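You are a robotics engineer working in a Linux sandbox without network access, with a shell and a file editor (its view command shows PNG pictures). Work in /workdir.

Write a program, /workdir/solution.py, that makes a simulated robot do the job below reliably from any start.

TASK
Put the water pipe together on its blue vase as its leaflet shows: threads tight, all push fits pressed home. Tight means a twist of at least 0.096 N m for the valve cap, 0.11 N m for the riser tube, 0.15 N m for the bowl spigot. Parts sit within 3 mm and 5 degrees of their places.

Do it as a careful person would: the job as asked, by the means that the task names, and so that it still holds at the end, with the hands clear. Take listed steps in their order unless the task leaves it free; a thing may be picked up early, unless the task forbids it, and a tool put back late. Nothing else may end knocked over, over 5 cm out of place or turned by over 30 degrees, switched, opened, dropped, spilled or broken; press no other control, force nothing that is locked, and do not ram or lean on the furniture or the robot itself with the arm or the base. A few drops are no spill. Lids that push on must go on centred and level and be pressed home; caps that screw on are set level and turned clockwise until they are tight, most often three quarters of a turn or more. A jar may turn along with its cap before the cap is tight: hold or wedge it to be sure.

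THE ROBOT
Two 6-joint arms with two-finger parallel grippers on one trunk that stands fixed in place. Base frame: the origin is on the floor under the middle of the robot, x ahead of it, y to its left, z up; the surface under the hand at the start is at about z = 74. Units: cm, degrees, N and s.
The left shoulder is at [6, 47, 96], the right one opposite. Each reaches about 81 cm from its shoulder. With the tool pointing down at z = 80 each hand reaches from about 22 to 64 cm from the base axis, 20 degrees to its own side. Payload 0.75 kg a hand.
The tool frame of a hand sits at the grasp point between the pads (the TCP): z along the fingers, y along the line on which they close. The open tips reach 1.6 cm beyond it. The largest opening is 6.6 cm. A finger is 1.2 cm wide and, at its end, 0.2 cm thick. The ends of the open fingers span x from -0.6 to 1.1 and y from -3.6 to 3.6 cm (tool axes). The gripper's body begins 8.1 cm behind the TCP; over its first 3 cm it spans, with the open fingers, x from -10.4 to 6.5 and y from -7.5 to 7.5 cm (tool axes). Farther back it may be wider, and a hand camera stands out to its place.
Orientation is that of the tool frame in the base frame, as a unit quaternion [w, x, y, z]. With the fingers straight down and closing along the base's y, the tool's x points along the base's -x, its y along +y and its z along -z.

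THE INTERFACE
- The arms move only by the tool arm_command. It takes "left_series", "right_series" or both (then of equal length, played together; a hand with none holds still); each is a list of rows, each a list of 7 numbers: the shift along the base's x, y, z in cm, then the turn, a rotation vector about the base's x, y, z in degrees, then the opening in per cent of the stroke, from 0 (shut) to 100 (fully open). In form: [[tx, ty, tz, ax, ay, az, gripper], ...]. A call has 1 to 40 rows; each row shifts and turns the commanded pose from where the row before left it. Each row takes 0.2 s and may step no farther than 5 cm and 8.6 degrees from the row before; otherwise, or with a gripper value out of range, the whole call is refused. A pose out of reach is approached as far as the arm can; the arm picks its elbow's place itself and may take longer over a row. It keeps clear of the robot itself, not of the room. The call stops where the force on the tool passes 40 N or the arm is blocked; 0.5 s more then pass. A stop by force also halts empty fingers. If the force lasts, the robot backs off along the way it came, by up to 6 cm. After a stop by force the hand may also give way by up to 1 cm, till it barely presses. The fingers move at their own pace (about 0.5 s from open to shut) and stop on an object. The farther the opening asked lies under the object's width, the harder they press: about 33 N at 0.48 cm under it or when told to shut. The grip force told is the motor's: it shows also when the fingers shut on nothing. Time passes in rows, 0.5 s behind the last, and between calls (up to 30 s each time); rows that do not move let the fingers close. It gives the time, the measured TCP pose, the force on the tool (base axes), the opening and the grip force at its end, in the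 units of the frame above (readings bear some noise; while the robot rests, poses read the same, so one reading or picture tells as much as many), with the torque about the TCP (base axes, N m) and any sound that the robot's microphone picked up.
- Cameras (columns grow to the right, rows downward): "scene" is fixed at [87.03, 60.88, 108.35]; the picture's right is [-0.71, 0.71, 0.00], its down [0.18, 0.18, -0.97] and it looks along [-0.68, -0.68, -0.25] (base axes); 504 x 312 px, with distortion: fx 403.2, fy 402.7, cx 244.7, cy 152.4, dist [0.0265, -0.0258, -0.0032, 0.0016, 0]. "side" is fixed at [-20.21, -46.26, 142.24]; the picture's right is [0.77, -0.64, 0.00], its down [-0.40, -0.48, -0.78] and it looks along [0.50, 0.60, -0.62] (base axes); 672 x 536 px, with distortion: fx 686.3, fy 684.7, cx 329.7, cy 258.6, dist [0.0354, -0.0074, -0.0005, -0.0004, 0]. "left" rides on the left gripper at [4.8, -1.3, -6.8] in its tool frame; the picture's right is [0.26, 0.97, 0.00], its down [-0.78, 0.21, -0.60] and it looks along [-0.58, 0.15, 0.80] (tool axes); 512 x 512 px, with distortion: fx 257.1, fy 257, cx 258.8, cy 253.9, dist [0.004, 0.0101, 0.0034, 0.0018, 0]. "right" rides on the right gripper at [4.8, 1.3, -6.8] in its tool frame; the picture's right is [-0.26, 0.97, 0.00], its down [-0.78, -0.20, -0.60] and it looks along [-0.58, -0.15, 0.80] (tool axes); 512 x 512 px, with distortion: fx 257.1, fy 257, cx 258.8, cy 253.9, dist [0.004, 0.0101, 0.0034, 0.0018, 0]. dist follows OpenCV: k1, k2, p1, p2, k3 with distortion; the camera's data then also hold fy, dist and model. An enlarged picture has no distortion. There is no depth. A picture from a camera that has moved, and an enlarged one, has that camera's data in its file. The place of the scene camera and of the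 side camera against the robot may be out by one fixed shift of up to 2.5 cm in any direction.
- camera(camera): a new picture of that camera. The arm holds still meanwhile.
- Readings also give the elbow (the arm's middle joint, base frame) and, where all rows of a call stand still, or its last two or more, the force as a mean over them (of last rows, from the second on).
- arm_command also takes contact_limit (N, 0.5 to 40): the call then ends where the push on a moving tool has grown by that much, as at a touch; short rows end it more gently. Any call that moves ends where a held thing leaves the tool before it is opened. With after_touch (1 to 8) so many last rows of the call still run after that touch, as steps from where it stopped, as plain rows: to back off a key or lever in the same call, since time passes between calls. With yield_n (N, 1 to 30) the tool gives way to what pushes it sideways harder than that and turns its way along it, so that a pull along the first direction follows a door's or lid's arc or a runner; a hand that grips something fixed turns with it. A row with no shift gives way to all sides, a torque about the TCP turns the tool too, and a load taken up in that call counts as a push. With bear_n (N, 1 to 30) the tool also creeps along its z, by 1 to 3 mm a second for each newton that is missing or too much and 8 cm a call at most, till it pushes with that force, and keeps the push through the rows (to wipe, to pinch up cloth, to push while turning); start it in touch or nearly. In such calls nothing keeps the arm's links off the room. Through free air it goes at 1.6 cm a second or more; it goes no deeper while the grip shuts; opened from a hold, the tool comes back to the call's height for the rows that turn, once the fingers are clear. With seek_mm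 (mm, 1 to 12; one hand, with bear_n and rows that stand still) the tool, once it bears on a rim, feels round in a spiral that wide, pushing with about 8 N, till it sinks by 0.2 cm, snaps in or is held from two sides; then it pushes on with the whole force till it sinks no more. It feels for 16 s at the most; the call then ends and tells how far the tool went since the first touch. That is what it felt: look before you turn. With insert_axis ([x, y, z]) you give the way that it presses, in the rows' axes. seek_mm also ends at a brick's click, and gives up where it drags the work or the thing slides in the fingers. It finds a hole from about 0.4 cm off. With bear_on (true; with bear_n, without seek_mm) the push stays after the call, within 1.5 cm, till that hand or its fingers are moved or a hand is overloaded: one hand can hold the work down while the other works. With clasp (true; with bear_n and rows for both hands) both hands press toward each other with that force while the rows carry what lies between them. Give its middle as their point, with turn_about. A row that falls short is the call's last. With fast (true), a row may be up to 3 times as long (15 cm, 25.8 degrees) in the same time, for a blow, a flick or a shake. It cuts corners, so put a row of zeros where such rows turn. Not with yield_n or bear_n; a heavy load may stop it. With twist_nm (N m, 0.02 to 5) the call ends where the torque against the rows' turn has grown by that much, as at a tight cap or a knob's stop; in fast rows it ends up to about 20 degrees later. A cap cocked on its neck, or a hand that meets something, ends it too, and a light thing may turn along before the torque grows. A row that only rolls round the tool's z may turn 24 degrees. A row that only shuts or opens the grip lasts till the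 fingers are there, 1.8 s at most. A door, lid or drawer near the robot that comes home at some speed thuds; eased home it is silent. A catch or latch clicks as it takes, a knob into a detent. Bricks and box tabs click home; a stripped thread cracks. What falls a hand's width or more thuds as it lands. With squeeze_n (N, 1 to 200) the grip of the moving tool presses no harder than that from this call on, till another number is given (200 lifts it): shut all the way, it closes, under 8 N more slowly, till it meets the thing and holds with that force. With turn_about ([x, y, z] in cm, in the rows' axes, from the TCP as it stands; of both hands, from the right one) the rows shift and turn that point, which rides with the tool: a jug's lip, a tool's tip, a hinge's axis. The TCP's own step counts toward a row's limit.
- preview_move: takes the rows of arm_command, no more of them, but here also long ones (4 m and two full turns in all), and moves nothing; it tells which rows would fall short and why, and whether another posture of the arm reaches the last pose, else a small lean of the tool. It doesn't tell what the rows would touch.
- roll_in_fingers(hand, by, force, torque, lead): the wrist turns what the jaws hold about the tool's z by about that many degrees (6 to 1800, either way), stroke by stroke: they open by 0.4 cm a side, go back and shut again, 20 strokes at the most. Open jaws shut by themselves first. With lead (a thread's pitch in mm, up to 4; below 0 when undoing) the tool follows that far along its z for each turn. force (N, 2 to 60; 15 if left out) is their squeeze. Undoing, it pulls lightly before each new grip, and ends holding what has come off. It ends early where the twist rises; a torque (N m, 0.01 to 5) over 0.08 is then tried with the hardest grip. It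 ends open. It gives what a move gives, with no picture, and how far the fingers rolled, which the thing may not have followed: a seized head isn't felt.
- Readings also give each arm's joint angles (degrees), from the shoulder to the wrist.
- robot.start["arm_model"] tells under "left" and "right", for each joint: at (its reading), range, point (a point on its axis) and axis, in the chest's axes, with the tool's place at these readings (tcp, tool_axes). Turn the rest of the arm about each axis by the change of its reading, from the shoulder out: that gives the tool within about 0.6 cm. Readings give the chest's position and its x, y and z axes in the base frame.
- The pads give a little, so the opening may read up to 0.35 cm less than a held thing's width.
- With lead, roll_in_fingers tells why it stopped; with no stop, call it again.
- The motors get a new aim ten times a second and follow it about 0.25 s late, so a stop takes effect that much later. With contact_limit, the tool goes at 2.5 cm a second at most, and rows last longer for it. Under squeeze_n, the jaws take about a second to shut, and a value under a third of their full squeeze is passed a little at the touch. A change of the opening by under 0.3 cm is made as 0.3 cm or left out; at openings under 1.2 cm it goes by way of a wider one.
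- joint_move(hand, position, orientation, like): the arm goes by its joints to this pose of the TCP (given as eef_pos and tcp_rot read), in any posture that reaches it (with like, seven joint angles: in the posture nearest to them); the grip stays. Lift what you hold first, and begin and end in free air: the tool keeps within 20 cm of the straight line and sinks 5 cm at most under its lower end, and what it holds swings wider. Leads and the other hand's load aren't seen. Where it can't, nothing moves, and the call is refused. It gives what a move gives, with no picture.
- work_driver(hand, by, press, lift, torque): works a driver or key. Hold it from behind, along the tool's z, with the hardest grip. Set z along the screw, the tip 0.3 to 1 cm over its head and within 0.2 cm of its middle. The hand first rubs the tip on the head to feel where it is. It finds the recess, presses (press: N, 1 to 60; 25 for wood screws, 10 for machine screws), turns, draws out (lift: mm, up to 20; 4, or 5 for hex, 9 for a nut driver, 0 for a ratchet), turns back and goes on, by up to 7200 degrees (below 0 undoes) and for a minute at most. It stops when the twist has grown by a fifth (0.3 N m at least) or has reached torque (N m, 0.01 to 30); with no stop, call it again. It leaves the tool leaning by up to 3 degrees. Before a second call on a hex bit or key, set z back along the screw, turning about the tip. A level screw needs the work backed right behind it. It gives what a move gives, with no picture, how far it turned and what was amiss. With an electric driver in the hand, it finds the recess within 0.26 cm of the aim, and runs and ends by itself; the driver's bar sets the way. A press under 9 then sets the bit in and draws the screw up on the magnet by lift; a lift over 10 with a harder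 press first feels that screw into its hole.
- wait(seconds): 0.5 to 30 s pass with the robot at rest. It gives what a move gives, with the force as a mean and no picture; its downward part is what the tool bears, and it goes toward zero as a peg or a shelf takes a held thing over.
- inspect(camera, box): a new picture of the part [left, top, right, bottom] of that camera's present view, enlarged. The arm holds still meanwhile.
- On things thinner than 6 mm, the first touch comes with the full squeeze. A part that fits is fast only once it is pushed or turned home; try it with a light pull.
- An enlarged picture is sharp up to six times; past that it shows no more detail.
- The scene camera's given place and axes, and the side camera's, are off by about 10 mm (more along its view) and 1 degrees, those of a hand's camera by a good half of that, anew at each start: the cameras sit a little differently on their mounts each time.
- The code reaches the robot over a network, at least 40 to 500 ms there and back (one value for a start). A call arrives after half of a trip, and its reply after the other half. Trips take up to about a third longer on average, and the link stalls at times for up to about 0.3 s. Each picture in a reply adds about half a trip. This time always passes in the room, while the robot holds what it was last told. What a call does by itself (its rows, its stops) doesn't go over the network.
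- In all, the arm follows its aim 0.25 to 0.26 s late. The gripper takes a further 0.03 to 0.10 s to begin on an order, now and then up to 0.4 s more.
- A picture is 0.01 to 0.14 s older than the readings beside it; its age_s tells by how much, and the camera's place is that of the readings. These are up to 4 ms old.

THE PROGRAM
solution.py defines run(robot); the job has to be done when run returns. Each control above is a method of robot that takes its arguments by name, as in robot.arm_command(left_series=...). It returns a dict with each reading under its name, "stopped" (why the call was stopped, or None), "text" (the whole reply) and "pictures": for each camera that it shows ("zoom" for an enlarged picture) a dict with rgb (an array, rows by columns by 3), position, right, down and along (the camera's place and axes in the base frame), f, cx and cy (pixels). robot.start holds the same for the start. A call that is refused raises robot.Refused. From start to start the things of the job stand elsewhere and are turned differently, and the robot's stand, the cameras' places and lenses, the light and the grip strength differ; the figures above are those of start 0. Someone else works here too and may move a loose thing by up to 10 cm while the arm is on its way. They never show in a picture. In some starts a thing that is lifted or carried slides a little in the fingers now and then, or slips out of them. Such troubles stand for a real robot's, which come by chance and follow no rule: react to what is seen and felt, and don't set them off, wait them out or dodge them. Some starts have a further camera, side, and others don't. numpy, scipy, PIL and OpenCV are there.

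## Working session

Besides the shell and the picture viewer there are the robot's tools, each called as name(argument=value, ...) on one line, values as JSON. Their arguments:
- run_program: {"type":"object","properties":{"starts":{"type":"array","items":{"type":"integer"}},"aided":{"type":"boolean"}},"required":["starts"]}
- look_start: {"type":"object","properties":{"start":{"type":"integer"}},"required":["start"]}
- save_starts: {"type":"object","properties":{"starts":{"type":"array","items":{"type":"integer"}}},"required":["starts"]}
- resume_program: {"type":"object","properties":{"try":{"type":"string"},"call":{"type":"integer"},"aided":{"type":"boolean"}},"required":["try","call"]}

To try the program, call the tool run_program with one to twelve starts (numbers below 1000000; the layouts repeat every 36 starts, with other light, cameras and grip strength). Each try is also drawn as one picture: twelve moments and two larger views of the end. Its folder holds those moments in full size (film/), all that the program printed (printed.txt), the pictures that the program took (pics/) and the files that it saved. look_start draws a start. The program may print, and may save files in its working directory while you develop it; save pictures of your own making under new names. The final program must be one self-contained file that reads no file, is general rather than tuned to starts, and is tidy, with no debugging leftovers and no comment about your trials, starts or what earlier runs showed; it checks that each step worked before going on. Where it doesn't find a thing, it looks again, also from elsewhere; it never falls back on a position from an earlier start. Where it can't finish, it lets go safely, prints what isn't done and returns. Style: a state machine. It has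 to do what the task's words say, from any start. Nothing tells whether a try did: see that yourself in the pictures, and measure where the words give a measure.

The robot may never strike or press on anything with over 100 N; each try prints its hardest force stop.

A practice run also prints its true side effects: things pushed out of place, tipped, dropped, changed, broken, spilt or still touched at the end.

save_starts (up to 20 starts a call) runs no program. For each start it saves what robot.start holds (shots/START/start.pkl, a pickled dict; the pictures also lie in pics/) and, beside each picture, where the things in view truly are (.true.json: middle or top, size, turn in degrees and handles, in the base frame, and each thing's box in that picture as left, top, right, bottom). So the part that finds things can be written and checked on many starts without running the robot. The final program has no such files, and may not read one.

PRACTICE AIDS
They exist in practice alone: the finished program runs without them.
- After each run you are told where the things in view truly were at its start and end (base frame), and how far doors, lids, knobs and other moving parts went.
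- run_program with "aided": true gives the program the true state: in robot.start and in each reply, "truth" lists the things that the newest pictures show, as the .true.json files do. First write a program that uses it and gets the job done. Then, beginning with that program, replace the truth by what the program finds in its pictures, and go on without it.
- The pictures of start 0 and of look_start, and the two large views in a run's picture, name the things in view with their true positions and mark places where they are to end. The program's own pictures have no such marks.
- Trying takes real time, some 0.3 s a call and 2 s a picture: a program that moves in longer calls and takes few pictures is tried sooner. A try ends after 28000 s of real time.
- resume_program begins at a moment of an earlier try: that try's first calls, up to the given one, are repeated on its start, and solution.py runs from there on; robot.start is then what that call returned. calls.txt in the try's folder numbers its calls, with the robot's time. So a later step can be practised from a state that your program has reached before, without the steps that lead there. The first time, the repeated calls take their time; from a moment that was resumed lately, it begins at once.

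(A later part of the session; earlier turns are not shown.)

```bash
cd /workdir/dev; cat src/h_plan.py
```

```text
# ---------------------------------------------------------------- the leaflet's steps, and ways to hold the parts

class Step:
    """A part's seat on the part under it, how far above the seat the two meet, and how it is made fast.

    The fingertips can press on the part at a (height, opening), and a push fit then snaps home.
    A thread is turned by a pinch at a (height, width) and needs a torque (N m).
    """

    def __init__(self, name, onto, seat, entry, offset=0.0, stem=0.0, press=None, snaps=False, torque=None, pinch=None):
        self.name, self.onto, self.entry, self.mouth = name, onto, entry, entry + stem
        self.press, self.snaps, self.torque, self.pinch = press, snaps, torque, pinch
        self.seat = Pose(p=(offset, 0, seat))


STEPS = [
    Step("white seal", "vase", 8.9, 1.6, press=(2.5, 4.3), snaps=True),
    Step("hub", "white seal", -6.0, 1.82, stem=6.68, press=(10.6, 3.8), snaps=True),
    Step("ball", "hub", 10.7, 1.22, -PORT),
    Step("black seal", "hub", 11.11, 1.0, PORT, press=(1.8, 1.6), snaps=True),
    Step("valve cap", "hub", 10.77, 1.15, -PORT, torque=0.096, pinch=(0.6, 2.58)),
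    Step("hose spigot", "black seal", 0.5, 1.3, press=(4.1, 0.0), snaps=True),
    Step("riser", "hub", 10.78, 0.67, press=(1.5, 1.7), torque=0.11, pinch=(0.45, 2.79)),
    Step("collar", "riser", 1.5, 6.9, press=(2.6, 1.5)),
    Step("bead", "riser", 4.1, 4.3, press=(3.0, 1.55)),
    Step("dish", "riser", 7.1, 1.3, press=(0.26, 1.6)),
    Step("bowl spigot", "riser", 7.5, 0.9, press=(1.3, 2.05), torque=0.15, pinch=(0.45, 2.7)),
    Step("orange seal", "bowl spigot", 1.3, 1.5, press=(0.79, 2.6), snaps=True),
    Step("head", "orange seal", 0.79, 1.21, press=(5.2, 4.75), snaps=True),
    Step("lid", "head", 4.5, 0.7, press=(1.6, 2.5)),
]
HUB, OFF_AXIS = STEPS[1], STEPS[2:6]

# Places to pinch: the point (x, z) on the part, its width there, the slope of the wall (degrees), and how far
# a soft part is squashed to hold it. A cone can only be pinched at its foot (z = 0), with the fingertips on the table.
HOLDS = {
    "vase": [(0, 9.4, 5.27)],
    "white seal": [(2.18, 2.15, 0.95), (1.91, 0.4, 0.43)],
    "hub": [(PORT, 11.55, 2.3), (-PORT, 11.5, 1.78), (4.6, 9.7, 2.4), (-4.6, 9.7, 2.4), (0, 9.8, 5.19), (0, 7.55, 3.38)],
    "ball": [(0, 0.8, 1.2)],
    "black seal": [(0, 1.6, 2.3, 0, 0.16), (0, 0.3, 1.62, 0, 0.16)],
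    "valve cap": [(0, 1.4, 2.58), (0, 0.5, 2.58)],
    "hose spigot": [(0, 3.35, 1.34), (0, 1.7, 1.88)],
    "riser": [(0, 3.0, 1.0), (0, 6.6, 1.0), (0, 1.0, 2.79), (0, 0.45, 2.79)],
    "collar": [(0, 0, 3.57)],
    "bead": [(0, 1.7, 3.8)],
    "dish": [(5.5, 1.05, 0.25, 33)],
    "bowl spigot": [(0, 2.2, 1.58), (0, 0.7, 2.7)],
    "orange seal": [(0, 1.6, 2.35, 0, 0.2), (0, 0.4, 3.19, 0, 0.2)],
    "head": [(0, 4.55, 5.37), (0, 0.9, 3.57)],
    "lid": [(0, 2.8, 1.77), (0, 0.8, 5.6)],
}
AMPLE, SCANT = 1.5, 0.9
SPINS = [Pose(rot(EZ * spin)) for spin in range(0, 360, 15)]
# The far corners (x, y toward the middle, z) of the boxes that the robot keeps clear round its trunk and a shoulder.
TRUNK = np.array([[17.7, 99.0, 85.3], [15.0, -33.0, 92.0]])
PARK = np.array([10.0, -25.0, 105.0, 0.0, 100.0, 0.0])


def on_tiptoe(R, z):
    """The tool's pose with these axes in which the lowest edge of the fingertips is at this height on a part's axis."""
    return Pose(R, z * EZ - R @ [PINCH[0] - np.clip(1.4 * R[2, 0], -0.35, 0.35), 0, TIP])


class Grip:
    """The tool's pose in a part's frame, the part's width there, and the openings that let it in and hold it."""

    rank, low = 0.0, False

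    def __init__(self, pose, width, play, closing=0.0):
        self.pose, self.width, self.opening, self.closing = pose, width, min(width + play, Arm.STROKE), closing

    def holds(self, width):
        """Whether fingers that came to rest this far apart have the part as planned."""
        return abs(width - (self.closing or self.width - 0.15)) < 0.5 if self.width else width > 0.3

    @classmethod
    def on(cls, R, play, x, z, width, slope=0, squash=None):
        R = rot(EY * slope) @ R
        grip = cls(Pose(R, [x, 0, z] - R @ PINCH), width, play, width - squash if squash else 0.0)
        if z == 0:
            grip.pose, grip.low = on_tiptoe(R, 0.13 + 0.2 * abs(R[2, 0])), True
        return grip

    def at(self, pose):
        return Grip(pose @ self.pose, self.width, self.opening - self.width)

    def gap(self, body):
        """The least gap to the part's own points as the hand comes in and the fingers begin to close."""
        stages = [(back, hand_balls(self.opening)) for back in (0, 0.7, 1.5, 3)] + [(0, hand_balls(self.width + 0.7))]
        return min((body.query(backed(self.pose, back) @ balls[:, :3])[0] - balls[:, 3]).min() for back, balls in stages)


@functools.lru_cache(None)
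def grips(name, play):
    """The grips on a part, each ranked by its place and by the play that the open fingers leave."""
    body, found = cKDTree(SHAPES[name].surface(0.15)[0]), []
    for rank, hold in enumerate(HOLDS[name]):
        spins = range(0, 360, 30) if name == "hub" else (90, -90) if hold[0] else (0,)
        for spin, tilt in itertools.product(spins, range(-168, 181, 12 if play == AMPLE else 6)):
            grip = Grip.on(tool_axes(spin, tilt), play, *hold)
            if grip.gap(body) > 0.21:
                grip.rank = rank * (0.3 if name == "hub" else 1.5) + 5 * (AMPLE - play)
                found.append(grip)
    return found


def bite(points, normals, tool):
    """How squarely (1 at best) the two pads would meet a surface if the fingers closed at this pose."""
    x, y, z = (tool.inv @ points).T
    between = (abs(x - PINCH[0]) < 0.5) & (abs(z - TIP + 0.55) < 0.5) & (abs(y) < Arm.STROKE / 2)
    if between.sum() < 6:
        return 0.0
    y, facing = y[between], normals[between] @ tool.R[:, 1]
    return min(facing[y > y.max() - 0.15].max(), -facing[y < y.min() + 0.15].min())


def alike(name, pose):
    """The poses that are the same to a thing as this one."""
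    if not SHAPES[name].round:
        return [pose]
    plain = Pose(rot(EZ * heading(pose.axis)) @ rot(EY * angle(pose.axis, EZ)), pose.p)
    if abs(pose.axis[2]) > 0.7:
        return [plain @ spin for spin in SPINS]
    return [plain @ Pose(rot(EZ * (side + spin))) for side in (0, 180) for spin in (-45, -36, *range(-30, 31, 5), 36, 45)]


def backed(tool, distance):
    return tool.shifted(-distance * tool.axis)


# ---------------------------------------------------------------- planning postures and routes

@functools.lru_cache(60)
def hand_balls(width):
    """Balls (x, y, z, radius) that cover the hand at this opening."""
    half = [(x, width / 2 + 0.08 + 0.27 * h, TIP - h, 0.08 + 0.17 * h) for h in (0.1, 0.6, 1.2, 2.0, 3.0, 4.2)
            for x in np.linspace(-0.1 - 0.25 * h, 0.76 + 0.08 * h, 3)]
    half += [(x, width / 2 + 1.5, z, 1.15) for x in (-1.7, 0, 1.7) for z in (-4.4, -6.2)]
    half += [(x, y, -8.5, 2.0) for x in (-1.1, 1.1) for y in (1.2, 3.7, 6.2)]
    half += [(4.9, 1.1, -7.5, 2.3), (-5.5, 0.5, -12, 3.2), (-8.2, 0.5, -12, 3.2)]
    return np.vstack([half, np.multiply(half, [1, -1, 1, 1]), [(0, 0, z, 4.0) for z in (-12.5, -16, -19.5)]])


def arm_balls(tool, q, balls):
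    """The middles and radii of the balls round the hand and the forearm, for a stack of postures."""
    R, tcp, elbow, wrist, _ = tool.model.chain(q)
    forearm = elbow[:, None] + (wrist - elbow)[:, None] * np.linspace(0.2, 0.9, 7)[:, None]
    middles = np.concatenate([balls[:, :3] @ R.transpose(0, 2, 1) + tcp[:, None], forearm], 1)
    return tool.base.local @ middles, np.r_[balls[:, 3], np.full(7, 3.8)]


def cloud(name, pose):
    shape = SHAPES[name]
    return pose @ shape.surface(0.4 if shape.radius < 15 else 1.2)[0]


class Space:
    """The room that an arm has among the things and the furniture."""

    def __init__(self, world, arm, floor, reserved, unless):
        self.world, self.arm, self.tool, self.floor = world, arm, arm.tool, floor
        things = [thing for thing in world.things.values() if thing.known or thing.base.name == "vase" and thing.sightings]
        points = [cloud(thing.name, thing.pose) for thing in things if thing not in (*unless, arm.held)]
        self.tree = cKDTree(np.vstack([*points, *reserved, np.zeros((1, 3))]), balanced_tree=False)
        self.clutter = world.chart.away(world.chart.clutter())

    def balls(self):
        """The balls round the hand as it is now, and round what it holds."""
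        hand = hand_balls(round(max(self.arm.width, self.arm.opening), 1))
        if not self.arm.held:
            return hand
        load = self.arm.held.local @ self.arm.held.shape.surface(1.0)[0]
        return np.vstack([hand, np.c_[load, np.full(len(load), 0.2)]])

    def gaps(self, q, balls):
        """For each posture, the least gap between the arm and the room."""
        points, radii = arm_balls(self.tool, q, balls)
        z = points[..., 2]
        things = np.minimum(self.tree.query(points, distance_upper_bound=6.5)[0], 6.5)
        as_read = arm_balls(self.tool, q - self.tool.errors[0], balls)[0]
        trunk = norm(np.maximum((self.tool.base.local.inv @ as_read)[:, :, None] * [1, self.tool.model.side, 1] - TRUNK, 0),
                     axis=-1).min(-1)
        clutter = np.hypot(self.world.chart.read(self.clutter, points), np.maximum(z - TABLE - 3, 0))
        floor = z - self.floor - radii
        return np.min([things - radii, trunk - radii, floor + 0.5, 4 * floor - 0.3, np.maximum(clutter - radii, 0.25)], (0, 2))

    def apart(self, q, balls):
        """For each posture, the least gap to the other arm, where it is and where it is about to be."""
        other = self.arm.other
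        theirs, sizes = arm_balls(other.tool, np.array([other.tool.q, *other.claims]), hand_balls(round(other.width)))
        points, radii = arm_balls(self.tool, q, balls)
        distance, nearest = cKDTree(theirs.reshape(-1, 3)).query(points, 3)
        return (distance - sizes[nearest % len(sizes)] - radii[:, None]).min((1, 2))

    def strain(self, q, room):
        """What a posture costs for being near a joint's limit, a straight wrist or a straight arm."""
        cost = 10 / (abs(room) + 1.5) + 4 * np.exp(-(q[:, 4] / 14) ** 2) + (q[:, 3] / 80) ** 2 + (q[:, 5] / 160) ** 4
        straight = 10 * np.exp((math.degrees(self.tool.model.crank) + 10 - q[:, 2]) / 14)
        return np.where(room > 0, cost + straight, np.inf)

    def rate(self, tools, opening, rise):
        """What it costs to work at each of these tool poses, to back away from it and to rise from it."""
        R, p = np.array([tool.R for tool in tools]), np.array([tool.p for tool in tools])
        there = self.tool.solve(R, p)
        solved = [there] + [self.tool.solve(R, p + shift, there[0]) for shift in (-2 * R[..., 2], -5 * R[..., 2], rise * EZ)]
        cost = np.max([self.strain(q, room) for q, room in solved], 0)
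        for failed in self.arm.failures:
            cost += 4 * np.exp(-norm(p - failed.p, axis=1) / 3 - norm(R - failed.R, axis=(1, 2)) ** 2)
        gap = np.full(len(tools), 1.8)
        for q, _ in solved:
            some = np.isfinite(cost) & (gap > 0.08)
            gap[some] = np.minimum(gap[some], self.gaps(q[some], hand_balls(round(opening, 1))))
        return np.where(gap > 0.08, cost + 1.2 / np.maximum(gap, 0.08), np.inf)

    def route(self, goal, margin):
        """Postures that lead to the goal and, away from their ends, keep a margin to everything; or None."""
        start, balls, random = self.tool.q, self.balls(), np.random.default_rng(int(10 * margin))
        nodes = [start, goal]
        for q in (start, goal):
            pose = self.tool.at(q)
            aside = random.uniform([-9, -9, 0], [9, 9, 22], (8 if margin > 1.9 else 24, 3))
            for shift in (4 * EZ, 9 * EZ, 15 * EZ, -6 * pose.axis, -12 * pose.axis, *aside):
                raised, room = self.tool.solve(pose.R, pose.p + shift, q)
                nodes += [raised] * int(room > 0)
        for share, back, bend in random.uniform([-0.2, 5, -10], [1.2, 50, 35], (30, 3)):
            between = start + (goal - start) * np.clip(share + random.normal(0, 0.2, 6), 0, 1)
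            nodes.append(np.clip(between + [0, -back, bend, 0, (back - bend) / 2, 0], *(self.tool.model.limits + [6, -6]).T))
        nodes = np.array(nodes)
        nodes = nodes[np.r_[True, True, self.gaps(nodes[2:], balls) > 0]]
        ends = np.minimum(self.gaps(nodes[:2], balls), self.apart(nodes[:2], balls) - 1)
        tips = self.tool.model.chain(nodes[:2])[1]

        def clear(a, b):
            q = np.linspace(a, b, int(abs(b - a) @ [1.0, 1.0, 0.8, 0.3, 0.4, 0.2] / (margin + 0.5)) + 3)
            need = (ends - 0.25 + 0.07 * margin * norm(self.tool.model.chain(q)[1][:, None] - tips, axis=-1)).min(1)
            return (np.minimum(self.gaps(q, balls), self.apart(q, balls) - 1) >= np.minimum(need, margin)).all()

        lengths = norm((nodes[:, None] - nodes) * [1, 1, 1, 0.6, 0.6, 0.4], axis=-1) + 6
        tried = set()
        while True:
            before = dijkstra(lengths, indices=0, return_predecessors=True)[1]
            if before[1] < 0:
                return None
            path = [1]
            while path[0]:
                path.insert(0, before[path[0]])
            for edge in set(zip(path, path[1:])) - tried:
                tried.add(edge)
                lengths[edge] *= clear(*nodes[list(edge)])
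            if all(lengths[edge] for edge in zip(path, path[1:])):
                return nodes[path[1:]]

    def viewpoint(self, points, distances, slopes, worth):
        """The posture from which the camera best sees these points; worth(sight, distance) rates a line of sight."""
        target, gaze = points.mean(0), swing([-0.2, 0, 1], EZ)
        lines = list(itertools.product(range(0, 360, 15), slopes))
        R = np.array([tool_axes(azimuth, 90 - slope) for azimuth, slope in lines])
        line, roll, distance = np.array(list(itertools.product(range(len(lines)), range(5), distances))).T
        sight = R[line, :, 2]
        R = R[line] @ turns(2, np.radians(60.0 * (roll - 2))) @ gaze
        eyes = target - sight * distance[:, None]
        q, room = self.tool.solve(R, eyes - R @ self.tool.mount.p)
        cost = 0.5 * self.strain(q, room - 2) + norm(q - self.tool.q, axis=1) / 150 - worth(sight, distance)
        other, balls = self.arm.other, self.balls()
        screens = [(shape, other.tool.pose) for shape in (HAND, *fingers(round(other.width, 2)))]
        screens += [(thing.shape, thing.pose) for thing in self.world.known()]

        @functools.lru_cache(None)
        def hidden_share(k):
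            eye = Pose(p=eyes[line == k][0]).inv
            near = [(shape, eye @ pose) for shape, pose in screens if in_line(
                SHAPES["white seal"], eye @ Pose(p=target), shape, eye @ pose)]
            return hidden(eye @ points, near).mean()

        best = np.inf, None
        for i in np.argsort(cost):
            if cost[i] >= best[0] - 1.0:
                break
            total = cost[i] + 5 * hidden_share(line[i])
            if total < best[0] and self.apart(q[[i]], balls)[0] > 3 and self.gaps(q[[i]], balls)[0] > 2.2:
                best = total, q[i]
        return best[1]

    def ways(self, choice, poses, rise, balance=None):
        """For each grip of a choice that will do, the best of these poses of a part at which to take it or to let it go.

        A heavy part pivots in the fingers if its point of balance lies far to the side of the line on which they close.
        """
        found, up = [], np.array([pose.R[2] for pose in poses])
        for grip in choice:
            lean = up @ grip.pose.R
            askew = abs(lean[:, 1]) - abs(grip.pose.R[2, 1])
            some = np.flatnonzero((lean[:, 2] < 0.25) & (askew < 0.75))
            if len(some):
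                cost = self.rate([poses[i] @ grip.pose for i in some], grip.opening, rise) + grip.rank / 2
                cost += np.degrees(np.arccos(np.minimum(-lean[some, 2], 1))) / 30 + 5 * abs(askew[some])
                if balance is not None:
                    cost += (up[some] @ cross(balance - grip.pose @ PINCH, grip.pose.R[:, 1]) / 2) ** 6
                found.append(Way(cost.min(), self.arm, grip, poses[some[cost.argmin()]]))
        return sorted((way for way in found if way.cost < np.inf), key=first)

    def nips(self, thing):
        """The ways to get any bit of a part between the fingertips, if only well enough to drag it."""
        spots = [(x, 0, z) for x, z, *_ in HOLDS[thing.name]] + [z * EZ for z in np.arange(0.7, thing.shape.height, 1.4)]
        ahead, found = heading(thing.middle - self.tool.model.shoulder), []
        axes = [tool_axes(ahead + aside, tilt, roll) for aside in range(-56, 57, 8)
                for tilt in (0, 12, 24, *range(34, 63, 4)) for roll in range(-90, 91, 15)]
        for spot in np.maximum(thing.pose @ np.array(spots), [-np.inf, -np.inf, TABLE + 0.65]):
            tools = [Pose(R, spot - R @ (PINCH + 0.1 * EZ)) for R in axes]
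            for opening in (2.8, 4.4, Arm.STROKE):
                costs = self.rate(tools, opening, 1.0)
                for i in np.argsort(costs)[:min(60, np.isfinite(costs).sum())]:
                    grip = Grip(thing.pose.inv @ tools[i], 0.0, opening)
                    square = bite(*thing.shape.surface(0.15), grip.pose)
                    if square > 0.65:
                        found.append(Way(costs[i] + 15 * (1 - square) + 4 * abs(tools[i].R[2, 1]), self.arm, grip, thing.pose))
        return found


Way = collections.namedtuple("Way", "cost arm grip pose")


class Errand:
    """An arm takes a part at one pose and brings it to another, where the other arm's errand may begin."""

    def __init__(self, thing, pick, put, onward=None):
        self.thing, self.arm, self.grip, self.start, self.goal = thing, pick.arm, pick.grip, pick.pose, put.pose
        self.onward, self.cost = onward, pick.cost + put.cost + (onward.cost + 2 if onward else 0)


def hands_gap(one, other):
    """The room between two hands as they come to these grips and close, less an allowance that grows toward the wrists."""
    balls = [np.vstack([hand_balls(grip.width), hand_balls(grip.opening), hand_balls(grip.opening) - [0, 0, 2, 0]])
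             for grip in (one, other)]
    sizes = [each[:, 3] + 0.08 * (TIP - each[:, 2]) for each in balls]
    return (cdist(one.pose @ balls[0][:, :3], other.pose @ balls[1][:, :3]) - sizes[0][:, None] - sizes[1]).min()


@functools.lru_cache(4000)
def spin_between(name, giver, taker):
    """The turn of a part about its axis that leaves most room between two hands with these grips, or None."""
    gap, spin = max(((hands_gap(giver, taker.at(spin)), spin) for spin in SPINS[::3 if SHAPES[name].round else 24]), key=first)
    return spin if gap > 0.25 else None


def meeting(thing, spaces, pick, put):
    """The errand in which one hand passes a part to the other in free air, or None."""
    spin = spin_between(thing.name, pick.grip, put.grip)
    if spin is None:
        return None
    tools = {pick.arm: pick.grip.pose, put.arm: spin @ put.grip.pose}
    facing = swing(tools[pick.arm].axis - tools[put.arm].axis, put.arm.model.shoulder - pick.arm.model.shoulder)
    R = np.array([rot([pitch, 0, yaw]) @ rot(EY * roll) @ facing
                  for pitch, yaw, roll in itertools.product((-20, 0, 20), (-25, 0, 25), range(0, 360, 20))])
    spots = np.array(list(itertools.product((27, 35, 43), (-20, -10, 0, 10, 20), (TABLE + 12, TABLE + 20))), float)
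    R, spots = np.tile(R, (len(spots), 1, 1)), np.repeat(spots, len(R), 0)
    p, cost, postures = spots - R @ thing.pivot, (spots[:, 2] - TABLE) / 12, {}
    for arm, tool in tools.items():
        postures[arm], room = arm.tool.solve(R @ tool.R, p + R @ tool.p)
        cost = cost + spaces[arm].strain(postures[arm], room - 6)
    for i in np.argsort(cost)[:min(60, (cost < 12).sum())]:
        poses = Pose(R[i], p[i]), Pose(R[i], p[i]) @ spin
        if spaces[pick.arm].tree.query(cloud(thing.name, poses[0]), distance_upper_bound=3)[0].min() > 3:
            give, take = (Way(spaces[way.arm].rate([pose @ way.grip.pose], way.grip.opening, 0)[0] / 2, way.arm, way.grip, pose)
                          for way, pose in zip((pick, put), poses))
            if give.cost + take.cost < cost[i] / 2 + 1.5:
                return Errand(thing, pick, give, Errand(thing, take, put))
    return None
```

```bash
cd /workdir/dev; cat src/i_look.py; cat src/f_arm.py
```

```text
# ---------------------------------------------------------------- getting about and looking round

COLOURED = ("blue", "clay", "green", "orange", "wood", "brass", "red")
GREY = ("white", "black", "steel")
WORK_MIDDLE = np.array([40.0, 0.0, TABLE])
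BOXES = ([128, 0, 384, 256], [0, 0, 256, 256], [256, 0, 512, 256])
POINTERS = ("hub", "black seal", "valve cap")


def verdict(checks):
    """True if any of these checks saw its thing, else False if any missed it in plain view, else None."""
    return max((bool(check) for check in checks if check is not None), default=None)


class Crew:
    """The two arms, which keep out of each other's way and lend each other their eyes."""

    def __init__(self, robot):
        self.world = World(robot)
        self.arms, self.things, self.chart = self.world.arms, self.world.things, self.world.chart
        self.floor, self.todo, self.reserved = TABLE + 15, list(STEPS), []

    @property
    def newest(self):
        """The part that is being fitted; those fitted before it move only with the vase."""
        return self.things[self.todo[0].name] if self.todo else None

    def seat(self, step):
        """The pose in which a part is home; once the hub is in, it is turned as the hub is."""
        pose, hub = self.things[step.onto].pose @ step.seat, self.things["hub"]
        return spun_like(pose, hub.pose) if hub.base.name == "vase" else pose

    def space(self, arm, *unless, headroom=0.0):
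        return Space(self.world, arm, max(self.floor, TABLE + headroom), self.reserved, unless)

    def travel(self, arm, goal):
        """Takes an arm to a posture round all that is known to be in the way."""
        for attempt, margin in enumerate((2.0, 1.8, 1.2, 0.7)):
            route = self.space(arm).route(goal, margin)
            if route is not None:
                arm.move(route, 3.0 if arm.held else 4.0)
                if abs(arm.tool.q - goal).max() < 6:
                    return
            elif attempt == 0 and goal is not PARK and not arm.other.busy:
                self.park(arm.other)
        raise Trouble(f"the {arm.hand} arm found no clear way")

    def park(self, arm):
        arm.claims = arm.other.claims = []
        self.travel(arm, PARK)

    def approach(self, arm, pose, *later):
        """Takes the tool to a pose, with the other arm clear of that and of the poses that are to follow."""
        near = arm.tool.solve(later[-1].R, later[-1].p)[0]
        postures = np.array([arm.tool.solve(each.R, each.p, near)[0] for each in (pose, *later)])
        space, arm.other.claims = self.space(arm), []
        if not arm.other.busy and space.apart(postures, space.balls()).min() < 2.5:
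            self.park(arm.other)
        arm.failures.append(later[-1])
        self.travel(arm, postures[0])
        arm.failures.pop()
        arm.claims = list(postures)

    def go_see(self, arm, *view):
        """Takes an arm to the best viewpoint, if there is one, high enough to clear parts that may have strayed."""
        q = self.space(arm, headroom=4.0).viewpoint(*view)
        if q is not None:
            self.travel(arm, q)
        return q is not None

    def calibrate(self, arm):
        """Learns where the hand's camera sits, from pictures of the fingers at two openings."""
        for opening in (3.0, Arm.STROKE):
            arm.set_fingers(opening)
            shot = Shot(self.world, arm, [120, 120, 400, 400])
            fit = shot.match(arm.tool, fingers(round(arm.width, 2))[0])
            if fit.score > 0.3:
                shot.absorb(arm.tool, fit)

    def hope(self, wanted, near):
        """Rates the chart's squares as places of missing things: near a point, or among the other parts."""
        leads = [thing.middle for thing in self.world.known() if thing.name not in FIXTURES and thing.trust > SURE]
        middle = np.mean([*leads, WORK_MIDDLE], 0) if near is None else near
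        hope = np.exp(-norm((self.chart.spots - middle)[..., :2] / ([28, 40] if near is None else 14), axis=-1) ** (
            2 if near is None else 1))
        hope *= np.clip(self.chart.away(self.chart.clutter()) / 8, 0.05, 1)
        if self.things["leaflet"].known:
            behind = self.things["leaflet"].pose.inv @ self.chart.spots
            hope *= (behind[..., 0] < -8) | (abs(behind[..., 1]) > 21)
        for thing in map(self.things.get, wanted):
            if 0 < thing.trust <= SURE:
                hope += 6 * (norm((self.chart.spots - thing.middle)[..., :2], axis=-1) < 6)
        return hope

    def search(self, wanted, views, near=None):
        """Looks over the table, from one place after another, until the wanted things are found."""
        self.chart.searched[:] = 0
        sights = [EZ]
        for count in range(views):
            if all(self.things[name].trust > SURE for name in wanted):
                break
            promise = ndimage.gaussian_filter(self.hope(wanted, near) * 0.4 ** self.chart.searched, 7, mode="constant")
            spot = self.chart.spots[np.unravel_index(promise.argmax(), promise.shape)]
            self.chart.searched += norm(self.chart.spots - spot, axis=-1) < 9
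            arm = min(self.arms, key=lambda arm: norm(spot - arm.model.shoulder))
            ring = spot + np.array([4 * level(azimuth) + EZ for azimuth in range(0, 360, 45)])
            if norm((arm.other.tool.pose.p - spot)[:2]) < 32:
                self.park(arm.other)
            arm.spread()
            arm.other.claims = []
            if self.go_see(arm, ring, (30, 34, 40), (50, 62, 74, 86), lambda sight, distance: (
                    -3 * sight[:, 2] - distance / 10 - (sight @ np.transpose(sights)).max(1) ** 9)):
                sights.append(unit(spot - arm.tool.camera.pose.p))
                self.sweep(arm, len(wanted) == 1 or count > 7)

    def sweep(self, arm, fallen):
        self.world.relax()
        shots = [Shot(self.world, arm, box) for box in BOXES]
        for shot in shots:
            self.world.review(shot)
            self.world.scan(shot, COLOURED, fallen)
        if self.floor > TABLE:
            self.world.seek_leaflet(arm)
        for shot in shots:
            self.world.scan(shot, GREY, fallen)
        for shot in shots:
            self.chart.add(shot)

    def pipe(self):
        """The vase and the parts that are fast on it, those that show most clearly first."""
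        parts = [thing for thing in self.world.known() if thing.base.name == "vase" and thing is not self.newest]
        return sorted(parts, key=lambda part: (PAINT[part.name] == "steel", -part.shape.radius))

    def look(self, arm, thing, margin=1.0):
        """Checks a thing in a close picture."""
        return self.world.check(Shot.of(self.world, arm, thing, margin), thing, thing if thing is self.newest else thing.base)

    def look_at_pipe(self, arm, point=None, radius=None):
        """Checks the pipe and then the newest part, in a picture of one place or of it all; gives both verdicts."""
        vase = self.things["vase"]
        if point is None:
            top = self.seat(self.todo[0]) @ self.newest.pivot
            point, radius = (vase.middle + top) / 2, max(norm(vase.middle - top) / 2 + 3, 8)
        shot = Shot(self.world, arm, arm.box_round(point, radius))
        fits = {part.name: self.world.check(shot, part, None if part.name in ("hose spigot", "riser", "dish") else vase, 0.45)
                for part in self.pipe() if part.name == self.todo[0].onto or part.name != "ball" and shot.shows(part.middle)}
        seen = verdict(fits.values()) if verdict(map(fits.get, POINTERS)) is not False else False
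        return seen, self.world.check(shot, self.newest, self.newest)

    def make_sure(self, arm, thing, insist=True):
        """Checks that a thing is where it is believed to be, if need be through the other hand's camera."""
        seen = self.look(arm, thing)
        if insist and seen and seen.score < 0.53 and not thing.parent:
            self.world.reconsider(arm, thing, seen)
        if not seen and (insist or seen is False):
            if not arm.other.busy:
                self.watch(arm.other, thing, arm.tool)
            if not self.look(arm.other, thing):
                lost = thing if thing is self.newest else thing.base
                lost.trust = SURE if lost.parent or lost.name == "vase" else 0.0
                raise Trouble(f"the {thing.name} was not seen where it should be")

    def find_again(self, thing):
        """Looks for a thing near its place in a hand or on the pipe, and then over the table."""
        placed = thing.parent or thing.name == "vase"
        if not ((placed or thing.middle[2] > TABLE + 7) and self.find_near(thing)):
            thing.trust *= not placed
            self.search([thing.name], 10, thing.middle if thing.sightings else None)
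            if not thing.known or thing.name == "vase" and not self.find_near(thing):
                thing.trust, thing.sightings = min(thing.trust, SURE), thing.sightings * bool(placed)
                raise Trouble(f"the {thing.name} was not found")
        thing.trust = max(thing.trust, SURE + 0.01)
        self.world.settle(self.things["vase"])
        for arm in self.arms:
            if arm.held and arm.held.parent is not arm.tool:
                arm.held = None

    def find_near(self, thing):
        """Looks from one side after another, ever more widely, round the place where a thing is believed to be."""
        arm = min((arm for arm in self.arms if not arm.held), key=lambda arm: norm(thing.middle - arm.model.shoulder))
        pointers, sights = [part for part in self.pipe() if part.name in POINTERS and part.base is thing], []
        for share in (1, 3, 7) if thing.name == "vase" else (1, 2, 3):
            thing.jostle(0.7 if thing is arm.other.held else share)
            sights.append(self.watch(arm, thing, arm.tool, thing.middle + 8 * bool(pointers) * EZ, sights))
            if thing is arm.other.held:
                pairs = itertools.product(*((range(0, 360, 12), [0]) if thing.shape.round else [range(-84, 85, 12)] * 2))
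                found = self.find_turn(arm, thing, [thing], PINCH, [rot(EY * a) @ rot(thing.local.axis * b) for a, b in pairs])
            else:
                fit = self.look(arm, thing, 1 + share)
                found = fit and fit.score > 0.45 and fit.weakest() > 0.15 and (not pointers or self.find_turn(
                    arm, thing, pointers, thing.middle + 9 * EZ, [rot(EZ * turn) for turn in range(0, 360, 10)]))
            if found:
                return True
        return False

    def find_turn(self, arm, thing, parts, point, rotations):
        """Tries these rotations of a thing, about a point of what bears it, against a picture of its parts."""
        start, middle = thing.local, thing.pose @ thing.local.inv @ point
        shot = Shot(self.world, arm, arm.box_round(middle, 1.3 * thing.shape.radius + 1))
        inward, blockers = shot.camera.pose.inv, shot.blockers(*(part.shape for part in parts), SHAPES["hose spigot"])

        def agreement(R, closely=False):
            thing.local = start.turned(R, point)
            return sum(shot.match(part, part.shape).score if closely else
                       search(shot.view, part.shape, inward @ part.pose, 0.7, blockers)[0][0] for part in parts)

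        thing.jostle(0.7)
        likely = [np.eye(3)] + sorted(rotations, key=agreement, reverse=True)[:5]
        agreement(max(likely, key=functools.partial(agreement, closely=True)))
        found = any([self.world.check(shot, part, least=0.47) for part in parts])
        if not found:
            thing.local = start
        return found

    def face_leaflet(self):
        """Looks at the leaflet from far enough off to see both of its ends."""
        leaflet = self.things["leaflet"]
        spot = leaflet.middle if leaflet.known else WORK_MIDDLE + [30, 0, 12]
        arm = min(self.arms, key=lambda arm: norm(spot - arm.model.shoulder))
        self.park(arm.other)
        if self.go_see(arm, spot[None] - 2 * EX, (42, 48, 54), (15, 25, 35), lambda sight, distance: (
                5 * sight[:, 0] + distance / 10)):
            leaflet.trust /= 2
            self.world.seek_leaflet(arm)

    def watch(self, arm, thing, reference, point=None, shunned=()):
        """Takes an arm to where its camera tells most about how a thing lies against another; gives its line of sight."""
        point, radius = thing.middle if point is None else point, min(thing.shape.radius, 2.0)
        doubt = self.world.doubt_between(thing, reference, point)[:3, :3] + 0.02 ** 2 * np.eye(3)

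        def worth(sight, distance):
            along = sight[:, :, None] * sight[:, None]
            gain = (along / 0.012 ** 2 + (np.eye(3) - along) / 0.0015 ** 2) / distance[:, None, None] ** 2
            left = np.trace(np.linalg.inv(np.linalg.inv(doubt) + gain), axis1=1, axis2=2)
            return -np.log(left) - distance / 12 - sum(4 * np.exp(6 * (sight @ old - 1)) for old in shunned)

        ring = point + np.array([radius * level(azimuth) + z * EZ for azimuth in range(0, 360, 45) for z in (-0.7, 0.7)])
        arm.spread()
        arm.claims = []
        views = ((26, 32), (30, 45)) if thing.name == "vase" else ((15, 19, 24, 31), (12, 24, 38))
        self.go_see(arm, ring, *views, worth)
        return unit(point - arm.tool.camera.pose.p)


# ---------------------------------------------------------------- moving an arm

class Trouble(Exception):
    """A step did not work out; the message tells what was seen or felt."""


class Arm:
    """Drives one arm to true postures, allowing for the give (degrees per N m) and the drag in its joints."""

    STROKE = 6.6
    GIVE = np.array([0.3, 0.155, 0.17, 0.7, 0.35, 1.0])
    DRAG = np.array([0.27, 0.1, 0.08, 0.1, 0.1, 0.28])
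    DRAG_UNDER_LOAD = np.array([0.0, 0.08, 0.08, 0.0, 0.0, 0.0])

    def __init__(self, robot, belief, sounds, hand):
        self.robot, self.sounds, self.hand, self.other = robot, sounds, hand, None
        self.model = Kinematics(robot.start, hand)
        motors = self.read(robot.start)
        self.lens = View.of(robot.start["pictures"][hand])
        self.tool = Tool(belief, self.model, motors, self.model.forward(motors).inv @ self.lens.pose)
        self.sense, self.opening, self.held, self.steadies = np.zeros(6), self.STROKE, None, False
        self.claims, self.failures = [], []
        self.aim = self.lead(motors)

    @property
    def busy(self):
        return bool(self.held or self.steadies)

    def read(self, reply):
        self.width, self.force = reply[self.hand + "_width"], np.array(reply[self.hand + "_force"])
        self.torque = np.array(reply[self.hand + "_wrist_torque"])
        axes = Rotation.from_quat(np.roll(reply[self.hand + "_tcp_rot"], -1)).as_matrix()
        motors = np.array(reply[self.hand + "_joint angles"])[Kinematics.MOVING]
        return self.model.refined(motors, 0.03, Pose(axes, reply[self.hand + "_eef_pos"]), (0.02, 0.06))

    def listen(self, reply):
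        self.sounds.update(re.findall("snap|pop", str(reply.get("heard"))))
        return reply

    def heed(self, reply):
        for arm in (self, self.other):
            arm.tool.follow(arm.read(reply))
        self.listen(reply)
        for arm in (self, self.other):
            if arm.held and f"({arm.hand} hand): the held thing left" in str(reply["stopped"]):
                thing, arm.held = arm.held, None
                thing.put(thing.pose, variances(0.3, 3.0))
                thing.trust = 0.0
                raise Trouble(f"the {thing.name} slipped out of the {arm.hand} hand")
        return reply

    def picture(self, box=None):
        if box is None:
            view = View.of(self.listen(self.robot.camera(camera=self.hand))["pictures"][self.hand])
        else:
            view = View.of(self.listen(self.robot.inspect(camera=self.hand, box=box))["pictures"]["zoom"])
        self.tool.follow(self.model.refined(self.tool.motors, 0.2, view.pose @ self.tool.mount.inv, (0.01, 0.03)))
        return view

    def box_round(self, point, radius):
        """The square of the camera's picture that shows a ball in the room."""
        uv = self.lens.project(self.tool.camera.pose.inv @ point + radius * np.vstack([np.eye(3), -np.eye(3)]))
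        half = int(np.clip(0.55 * np.ptp(uv, axis=0).max(), 43, self.lens.size.min() // 2))
        u, v = np.clip(uv.mean(0), half, self.lens.size - half).astype(int).tolist()
        return [u - half, v - half, u + half, v + half]

    def lag(self, motors, push=0.0):
        """The aim that holds the motors at these angles while the tool pushes down (N), and the drag to either side."""
        borne = (WEIGHTS.get(self.held.name, 0.3) if self.held else 0.0) - push
        load = self.model.weights(motors) - 0.01 * np.degrees(borne * self.model.jacobian(motors)[2])
        return motors - self.GIVE * load, self.DRAG + self.DRAG_UNDER_LOAD * abs(load)

    def lead(self, motors, push=0.0):
        middle, drag = self.lag(motors, push)
        return middle + self.sense * drag

    def resync(self):
        self.aim = self.lead(self.tool.motors)

    def play(self, aims, pace):
        """Takes the aim through these motor angles, at up to pace cm a row."""
        rows, before = [], self.model.forward(self.aim)
        for aim in aims:
            rates = [self.model.jacobian(q) @ (aim - self.aim) for q in np.linspace(self.aim, aim, 5)]
            count = int(max(max(norm(rate[:3]) / pace, norm(rate[3:]) / min(7.8, 8 * pace)) for rate in rates)) + 1
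            shares = np.r_[np.arange(0.5 if pace > 2 else 1, count), count] / count
            for pose in map(self.model.forward, self.aim + shares[:, None] * (aim - self.aim)):
                rows.append([*difference(pose, before, np.zeros(3)).tolist(), 100 * self.opening / self.STROKE])
                before = pose
            self.aim = aim
        for start in range(0, len(rows), 40):
            reply = self.heed(self.robot.arm_command(**{self.hand + "_series": rows[start:start + 40]}))
            if reply["stopped"]:
                self.resync()
                return reply["stopped"]
        return None

    def move(self, postures, pace=4.0, free=True, push=0.0):
        """Goes through true postures: in free air, till it has swung out, or else perhaps held up by what it touches."""
        aims, motors = [], self.tool.motors
        middle, drag = self.lag(motors, push)
        self.sense = np.clip((self.aim - middle) / drag, -1, 1)
        for goal in map(self.tool.motors_for, postures):
            sense, most = self.sense, np.minimum(0.8 + 0.3 * abs(goal - motors), 1)
            self.sense = np.clip(sense + (goal - motors) / 0.1, np.minimum(-most, sense), np.maximum(most, sense))
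            if abs(sense - self.sense)[:3].max() > 1:
                aims.append(self.lead(motors, push))
            aims.append(self.lead(goal, push))
            motors = goal
        rest = 1 + int(1 + pace) if free else 1
        stopped = self.play(aims + aims[-1:] * rest, pace)
        if free:
            self.resync()
            if stopped:
                raise Trouble(f"the {self.hand} arm was stopped: {stopped}")
        return stopped

    def glide(self, pose, pace=1.0, free=True):
        """Takes the tool to a pose along a straight line."""
        here = self.tool.pose
        shares = np.linspace(0, 1, int(norm(pose.p - here.p) / 2.5) + 2)[1:]
        solved = [self.tool.solve(step.R, step.p, self.tool.q) for step in (here.toward(pose, s) for s in shares)]
        if min(room for _, room in solved) < -4:
            raise Trouble(f"a place is beyond the reach of the {self.hand} arm")
        return self.move([q for q, _ in solved], pace, free)

    def reach(self, pose, within, point=PINCH, pace=1.0):
        """Glides to a pose and corrects, until a point of the tool is within so many cm of its place."""
        miss = pose @ point - self.tool.pose @ point
        for attempt in range(6):
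            if norm(miss * [1, 1, 0.6]) < within * (1 + attempt / 8):
                break
            askew = norm(rotvec(pose.R @ self.tool.pose.R.T)) > 1.0
            self.glide(pose if askew or norm(miss) > 1.0 else self.tool.pose.shifted(miss), pace)
            before, miss = miss, pose @ point - self.tool.pose @ point
            if attempt and norm(miss) > 0.2 + 1.5 * within and norm(miss - before) < 0.08:
                raise Trouble(f"the {self.hand} hand met something on its way")

    def lean(self, pose, force):
        """Pushes straight down with about this force (N) on what holds the tool up at a pose."""
        here, below = (self.tool.motors_for(self.tool.solve(pose.R, pose.p - depth * EZ, self.tool.q)[0]) for depth in (0, 1))
        self.sense = np.clip(3 * (below - here), -1, 1) * min(force / 5, 1)
        return self.play([self.lead(here, force)] * 3, 0.5)

    def set_fingers(self, opening):
        self.opening = float(np.clip(opening, 0.0, self.STROKE))
        self.play([self.aim], 1.0)

    def spread(self):
        """Has empty fingers open during the next move, which clears the camera's view."""
        if not self.held:
            self.opening = self.STROKE
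```

```bash
cd /workdir/dev; W=200 ./rg 041_start45 1105 1135 | cut -c1-220 | head -120; ls ../runs/041_start45 | head -30
```

```text
1105 pipe dis75 [45.55 -17.89] 119 [44.7 -17.9 83.0] 121.0 t0
1105 r bowl spigot ok 0.64 0.97 0 [45.55 -17.87 96.49] t0.5 loc [0.02 -0.05 7.42] TRUE [44.7 -17.9 96.5] t0
1105 PRINT The bowl spigot took a twist of 0.26 N m.
1106 r 12 [44.4 -18.82 101.3] F [-4.1 -3.1 -4.4] w 3.61 0.1 miss [-1.9 -0.8 -4.2]
1107 l 1 [42.22 -12.78 86.02] F [0.2 1.3 1.1] w 3.66 0.0 
1108 l 9 [40.19 -9.45 86.41] F [3.3 -6.1 -4.5] w 3.66 0.0 miss [0.1 -1.4 -0.3]
1108 STATE confirm bowl spigot 2083s cpu 390 282M
1110 CONFIRM bowl spigot False -0.05 0.25 0
1111 l 29 [39.03 -7.58 97.43] F [4. -5.7 -2.6] w 6.55 0.1 
1112 pipe vas50 whi60 col?57 bea51 bla61 hub63 dis63 hos51 bea62 bla74 dis70 hos61 whi68 col56 bea?64 val?35 bla?64 hub57 dis61 hos48 [45.62 -17.83] 121 [44.7 -17.9 83.0] 121.0 t0
1112 l bowl spigot ok 0.53 1.0 0 [45.58 -17.83 96.54] t0.4 loc [0.01 -0.05 7.48] TRUE [44.7 -17.9 96.5] t0
1113 pipe col66 bea67 val55 dis65 [45.62 -17.83] 121 [44.7 -17.9 83.0] 121.0 t0
1113 l bowl spigot ok 0.58 1.0 0 [45.57 -17.83 96.53] t0.3 loc [-0.01 -0.06 7.47] TRUE [44.7 -17.9 96.5] t0
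1113 CONFIRM bowl spigot True -0.03 0.13 0
1113 STATE choose orange seal 2091s cpu 395 282M
1113 ERRAND right orange seal 9.98 fit [0. 1.6] tilts 36.1 35.75
1113 STATE take orange seal 2091s cpu 396 282M
1114 r 34 [41.49 -30.23 80.33] F [0.6 0.2 1.2] w 3.92 0.1 
1115 r 16 [40.54 -29.7 79.87] F [-0.1 -0.4 1.6] w 3.92 0.0 
1116 r orange seal ok 0.8 1.0 3 [43.5 -25.96 74.93] t0.1 TRUE [42.7 -26.0 75.0] t0
1117 r 8 [41.51 -28.9 77.49] F [-4.3 -1.4 2.] w 3.92 0.0 miss [-2. -0.6 -0.3]
1118 r orange seal ok 0.76 1.0 0 [43.53 -25.93 74.93] t0.2 TRUE [42.7 -26.0 75.0] t0
1119 r 5 [42.29 -28.04 76.17] F [-4.8 -1. 1.8] w 3.92 0.1 miss [-1.2 1.5 -0.]
1120 r 5 [42.61 -28.05 75.64] F [-3.3 -1.3 3.2] w 3.92 0.1 miss [-0.4 -1.1 -0.3]
1121 r 1 [42.73 -28.06 75.62] F [-1.5 -1.5 2.8] w 2.16 1.5 
1122 r 6 [43.35 -28.28 80.06] F [1.1 0.6 -3.6] w 2.15 0.7 miss [-0.6 -0.6 -3.3]
1123 r orange seal ok 0.5 0.8 1 [43.74 -26.04 79.13] t0.8 loc [-0.38 -0.01 2.58] TRUE [43.0 -26.1 79.4] t0
1123 STATE carry orange seal 2116s cpu 398 282M
1123 ERRAND right orange seal 3.24 fit [0.23 1.52] tilts 35.66 34.69
1123 STATE fit orange seal 2116s cpu 398 282M
1124 r 40 [44.76 -29.92 81.59] F [0.5 -0.4 -2.] w 2.15 1.0 {'right ': "row 5 (row 5: the arm can't take that pose from this posture; short by 1.4 cm and 6.0 degrees)"}
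1125 r 27 [49.35 -18.81 84.96] F [2.4 -1.5 3.9] w 2.13 0.2 {'heard': 'pop'}
1126 r 40 [43.63 -18.94 102.39] F [1.4 0.7 -3.3] w 2.11 0.1 
1127 r 5 [43.66 -18.95 102.46] F [1.4 0.1 -1.1] w 2.11 0.1 
1128 Z
1128 r dish False 0.07 0.54 -1 [45.56 -17.77 95.65] t0.3 loc [0.01 0.01 7.19] TRUE [67.7 -21.8 79.7] t77
1128 r orange seal False 0.07 0.79 -1 [44.36 -17.46 100.97] t1.8 loc [-0.38 -0.01 2.58] TRUE [45.3 -27.8 75.4] t113
1129 Z
1129 pipe bow?7 [45.63 -17.83] 121 [56.3 -17.3 76.8] 71.0 t77
1129 r dish False 0.07 0.64 -1 [45.56 -17.77 95.65] t0.3 loc [0.01 0.01 7.19] TRUE [67.7 -21.8 79.7] t77
1129 r orange seal False 0.06 0.98 -1 [44.38 -17.47 101.01] t1.9 loc [-0.38 -0.01 2.58] TRUE [45.3 -27.8 75.4] t113
1129 PRINT In 'fit': the pipe was not seen where it should be.
1129 STATE recover orange seal 2137s cpu 402 282M
1130 r 2 [43.67 -18.92 102.76] F [0.3 0. -3.6] w 2.11 0.1 miss [-0.3 1.4 -1.]
1130 STATE choose orange seal 2140s cpu 402 282M
1131 l 20 [35.87 -7.53 99.06] F [0.7 0.5 -3.5] w 6.55 0.0 
1132 l vase False 0.09 0.72 -1 [45.61 -17.85 79.24] t0.1 TRUE [51.9 -15.0 78.7] t109
1133 l 28 [29.56 -10.55 93.98] F [-0.9 4.5 1.8] w 6.55 0.1 
1134 l vase False 0.17 0.67 -1 [45.61 -17.85 79.24] t0.1 TRUE [51.9 -15.0 78.7] t109
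1135 l 35 [46.27 -2.95 97.82] F [-3.5 2.6 -0.2] w 6.55 0.0 
calls.txt
ck_0000_survey.pkl
ck_0092_arrange.pkl
ck_0092_choose.pkl
ck_0092_make_site.pkl
ck_0092_take.pkl
ck_0101_carry.pkl
ck_0101_set_down.pkl
ck_0108_choose.pkl
ck_0108_make_site.pkl
ck_0108_take.pkl
ck_0112_recover.pkl
ck_0114_choose.pkl
ck_0114_make_site.pkl
ck_0114_take.pkl
ck_0124_carry.pkl
ck_0124_set_down.pkl
ck_0131_choose.pkl
ck_0131_make_site.pkl
ck_0131_take.pkl
ck_0140_carry.pkl
ck_0140_fit.pkl
ck_0163_choose.pkl
ck_0163_fasten.pkl
ck_0163_press.pkl
ck_0178_confirm.pkl
ck_0180_choose.pkl
ck_0180_take.pkl
ck_0190_carry.pkl
ck_0190_offer.pkl
```

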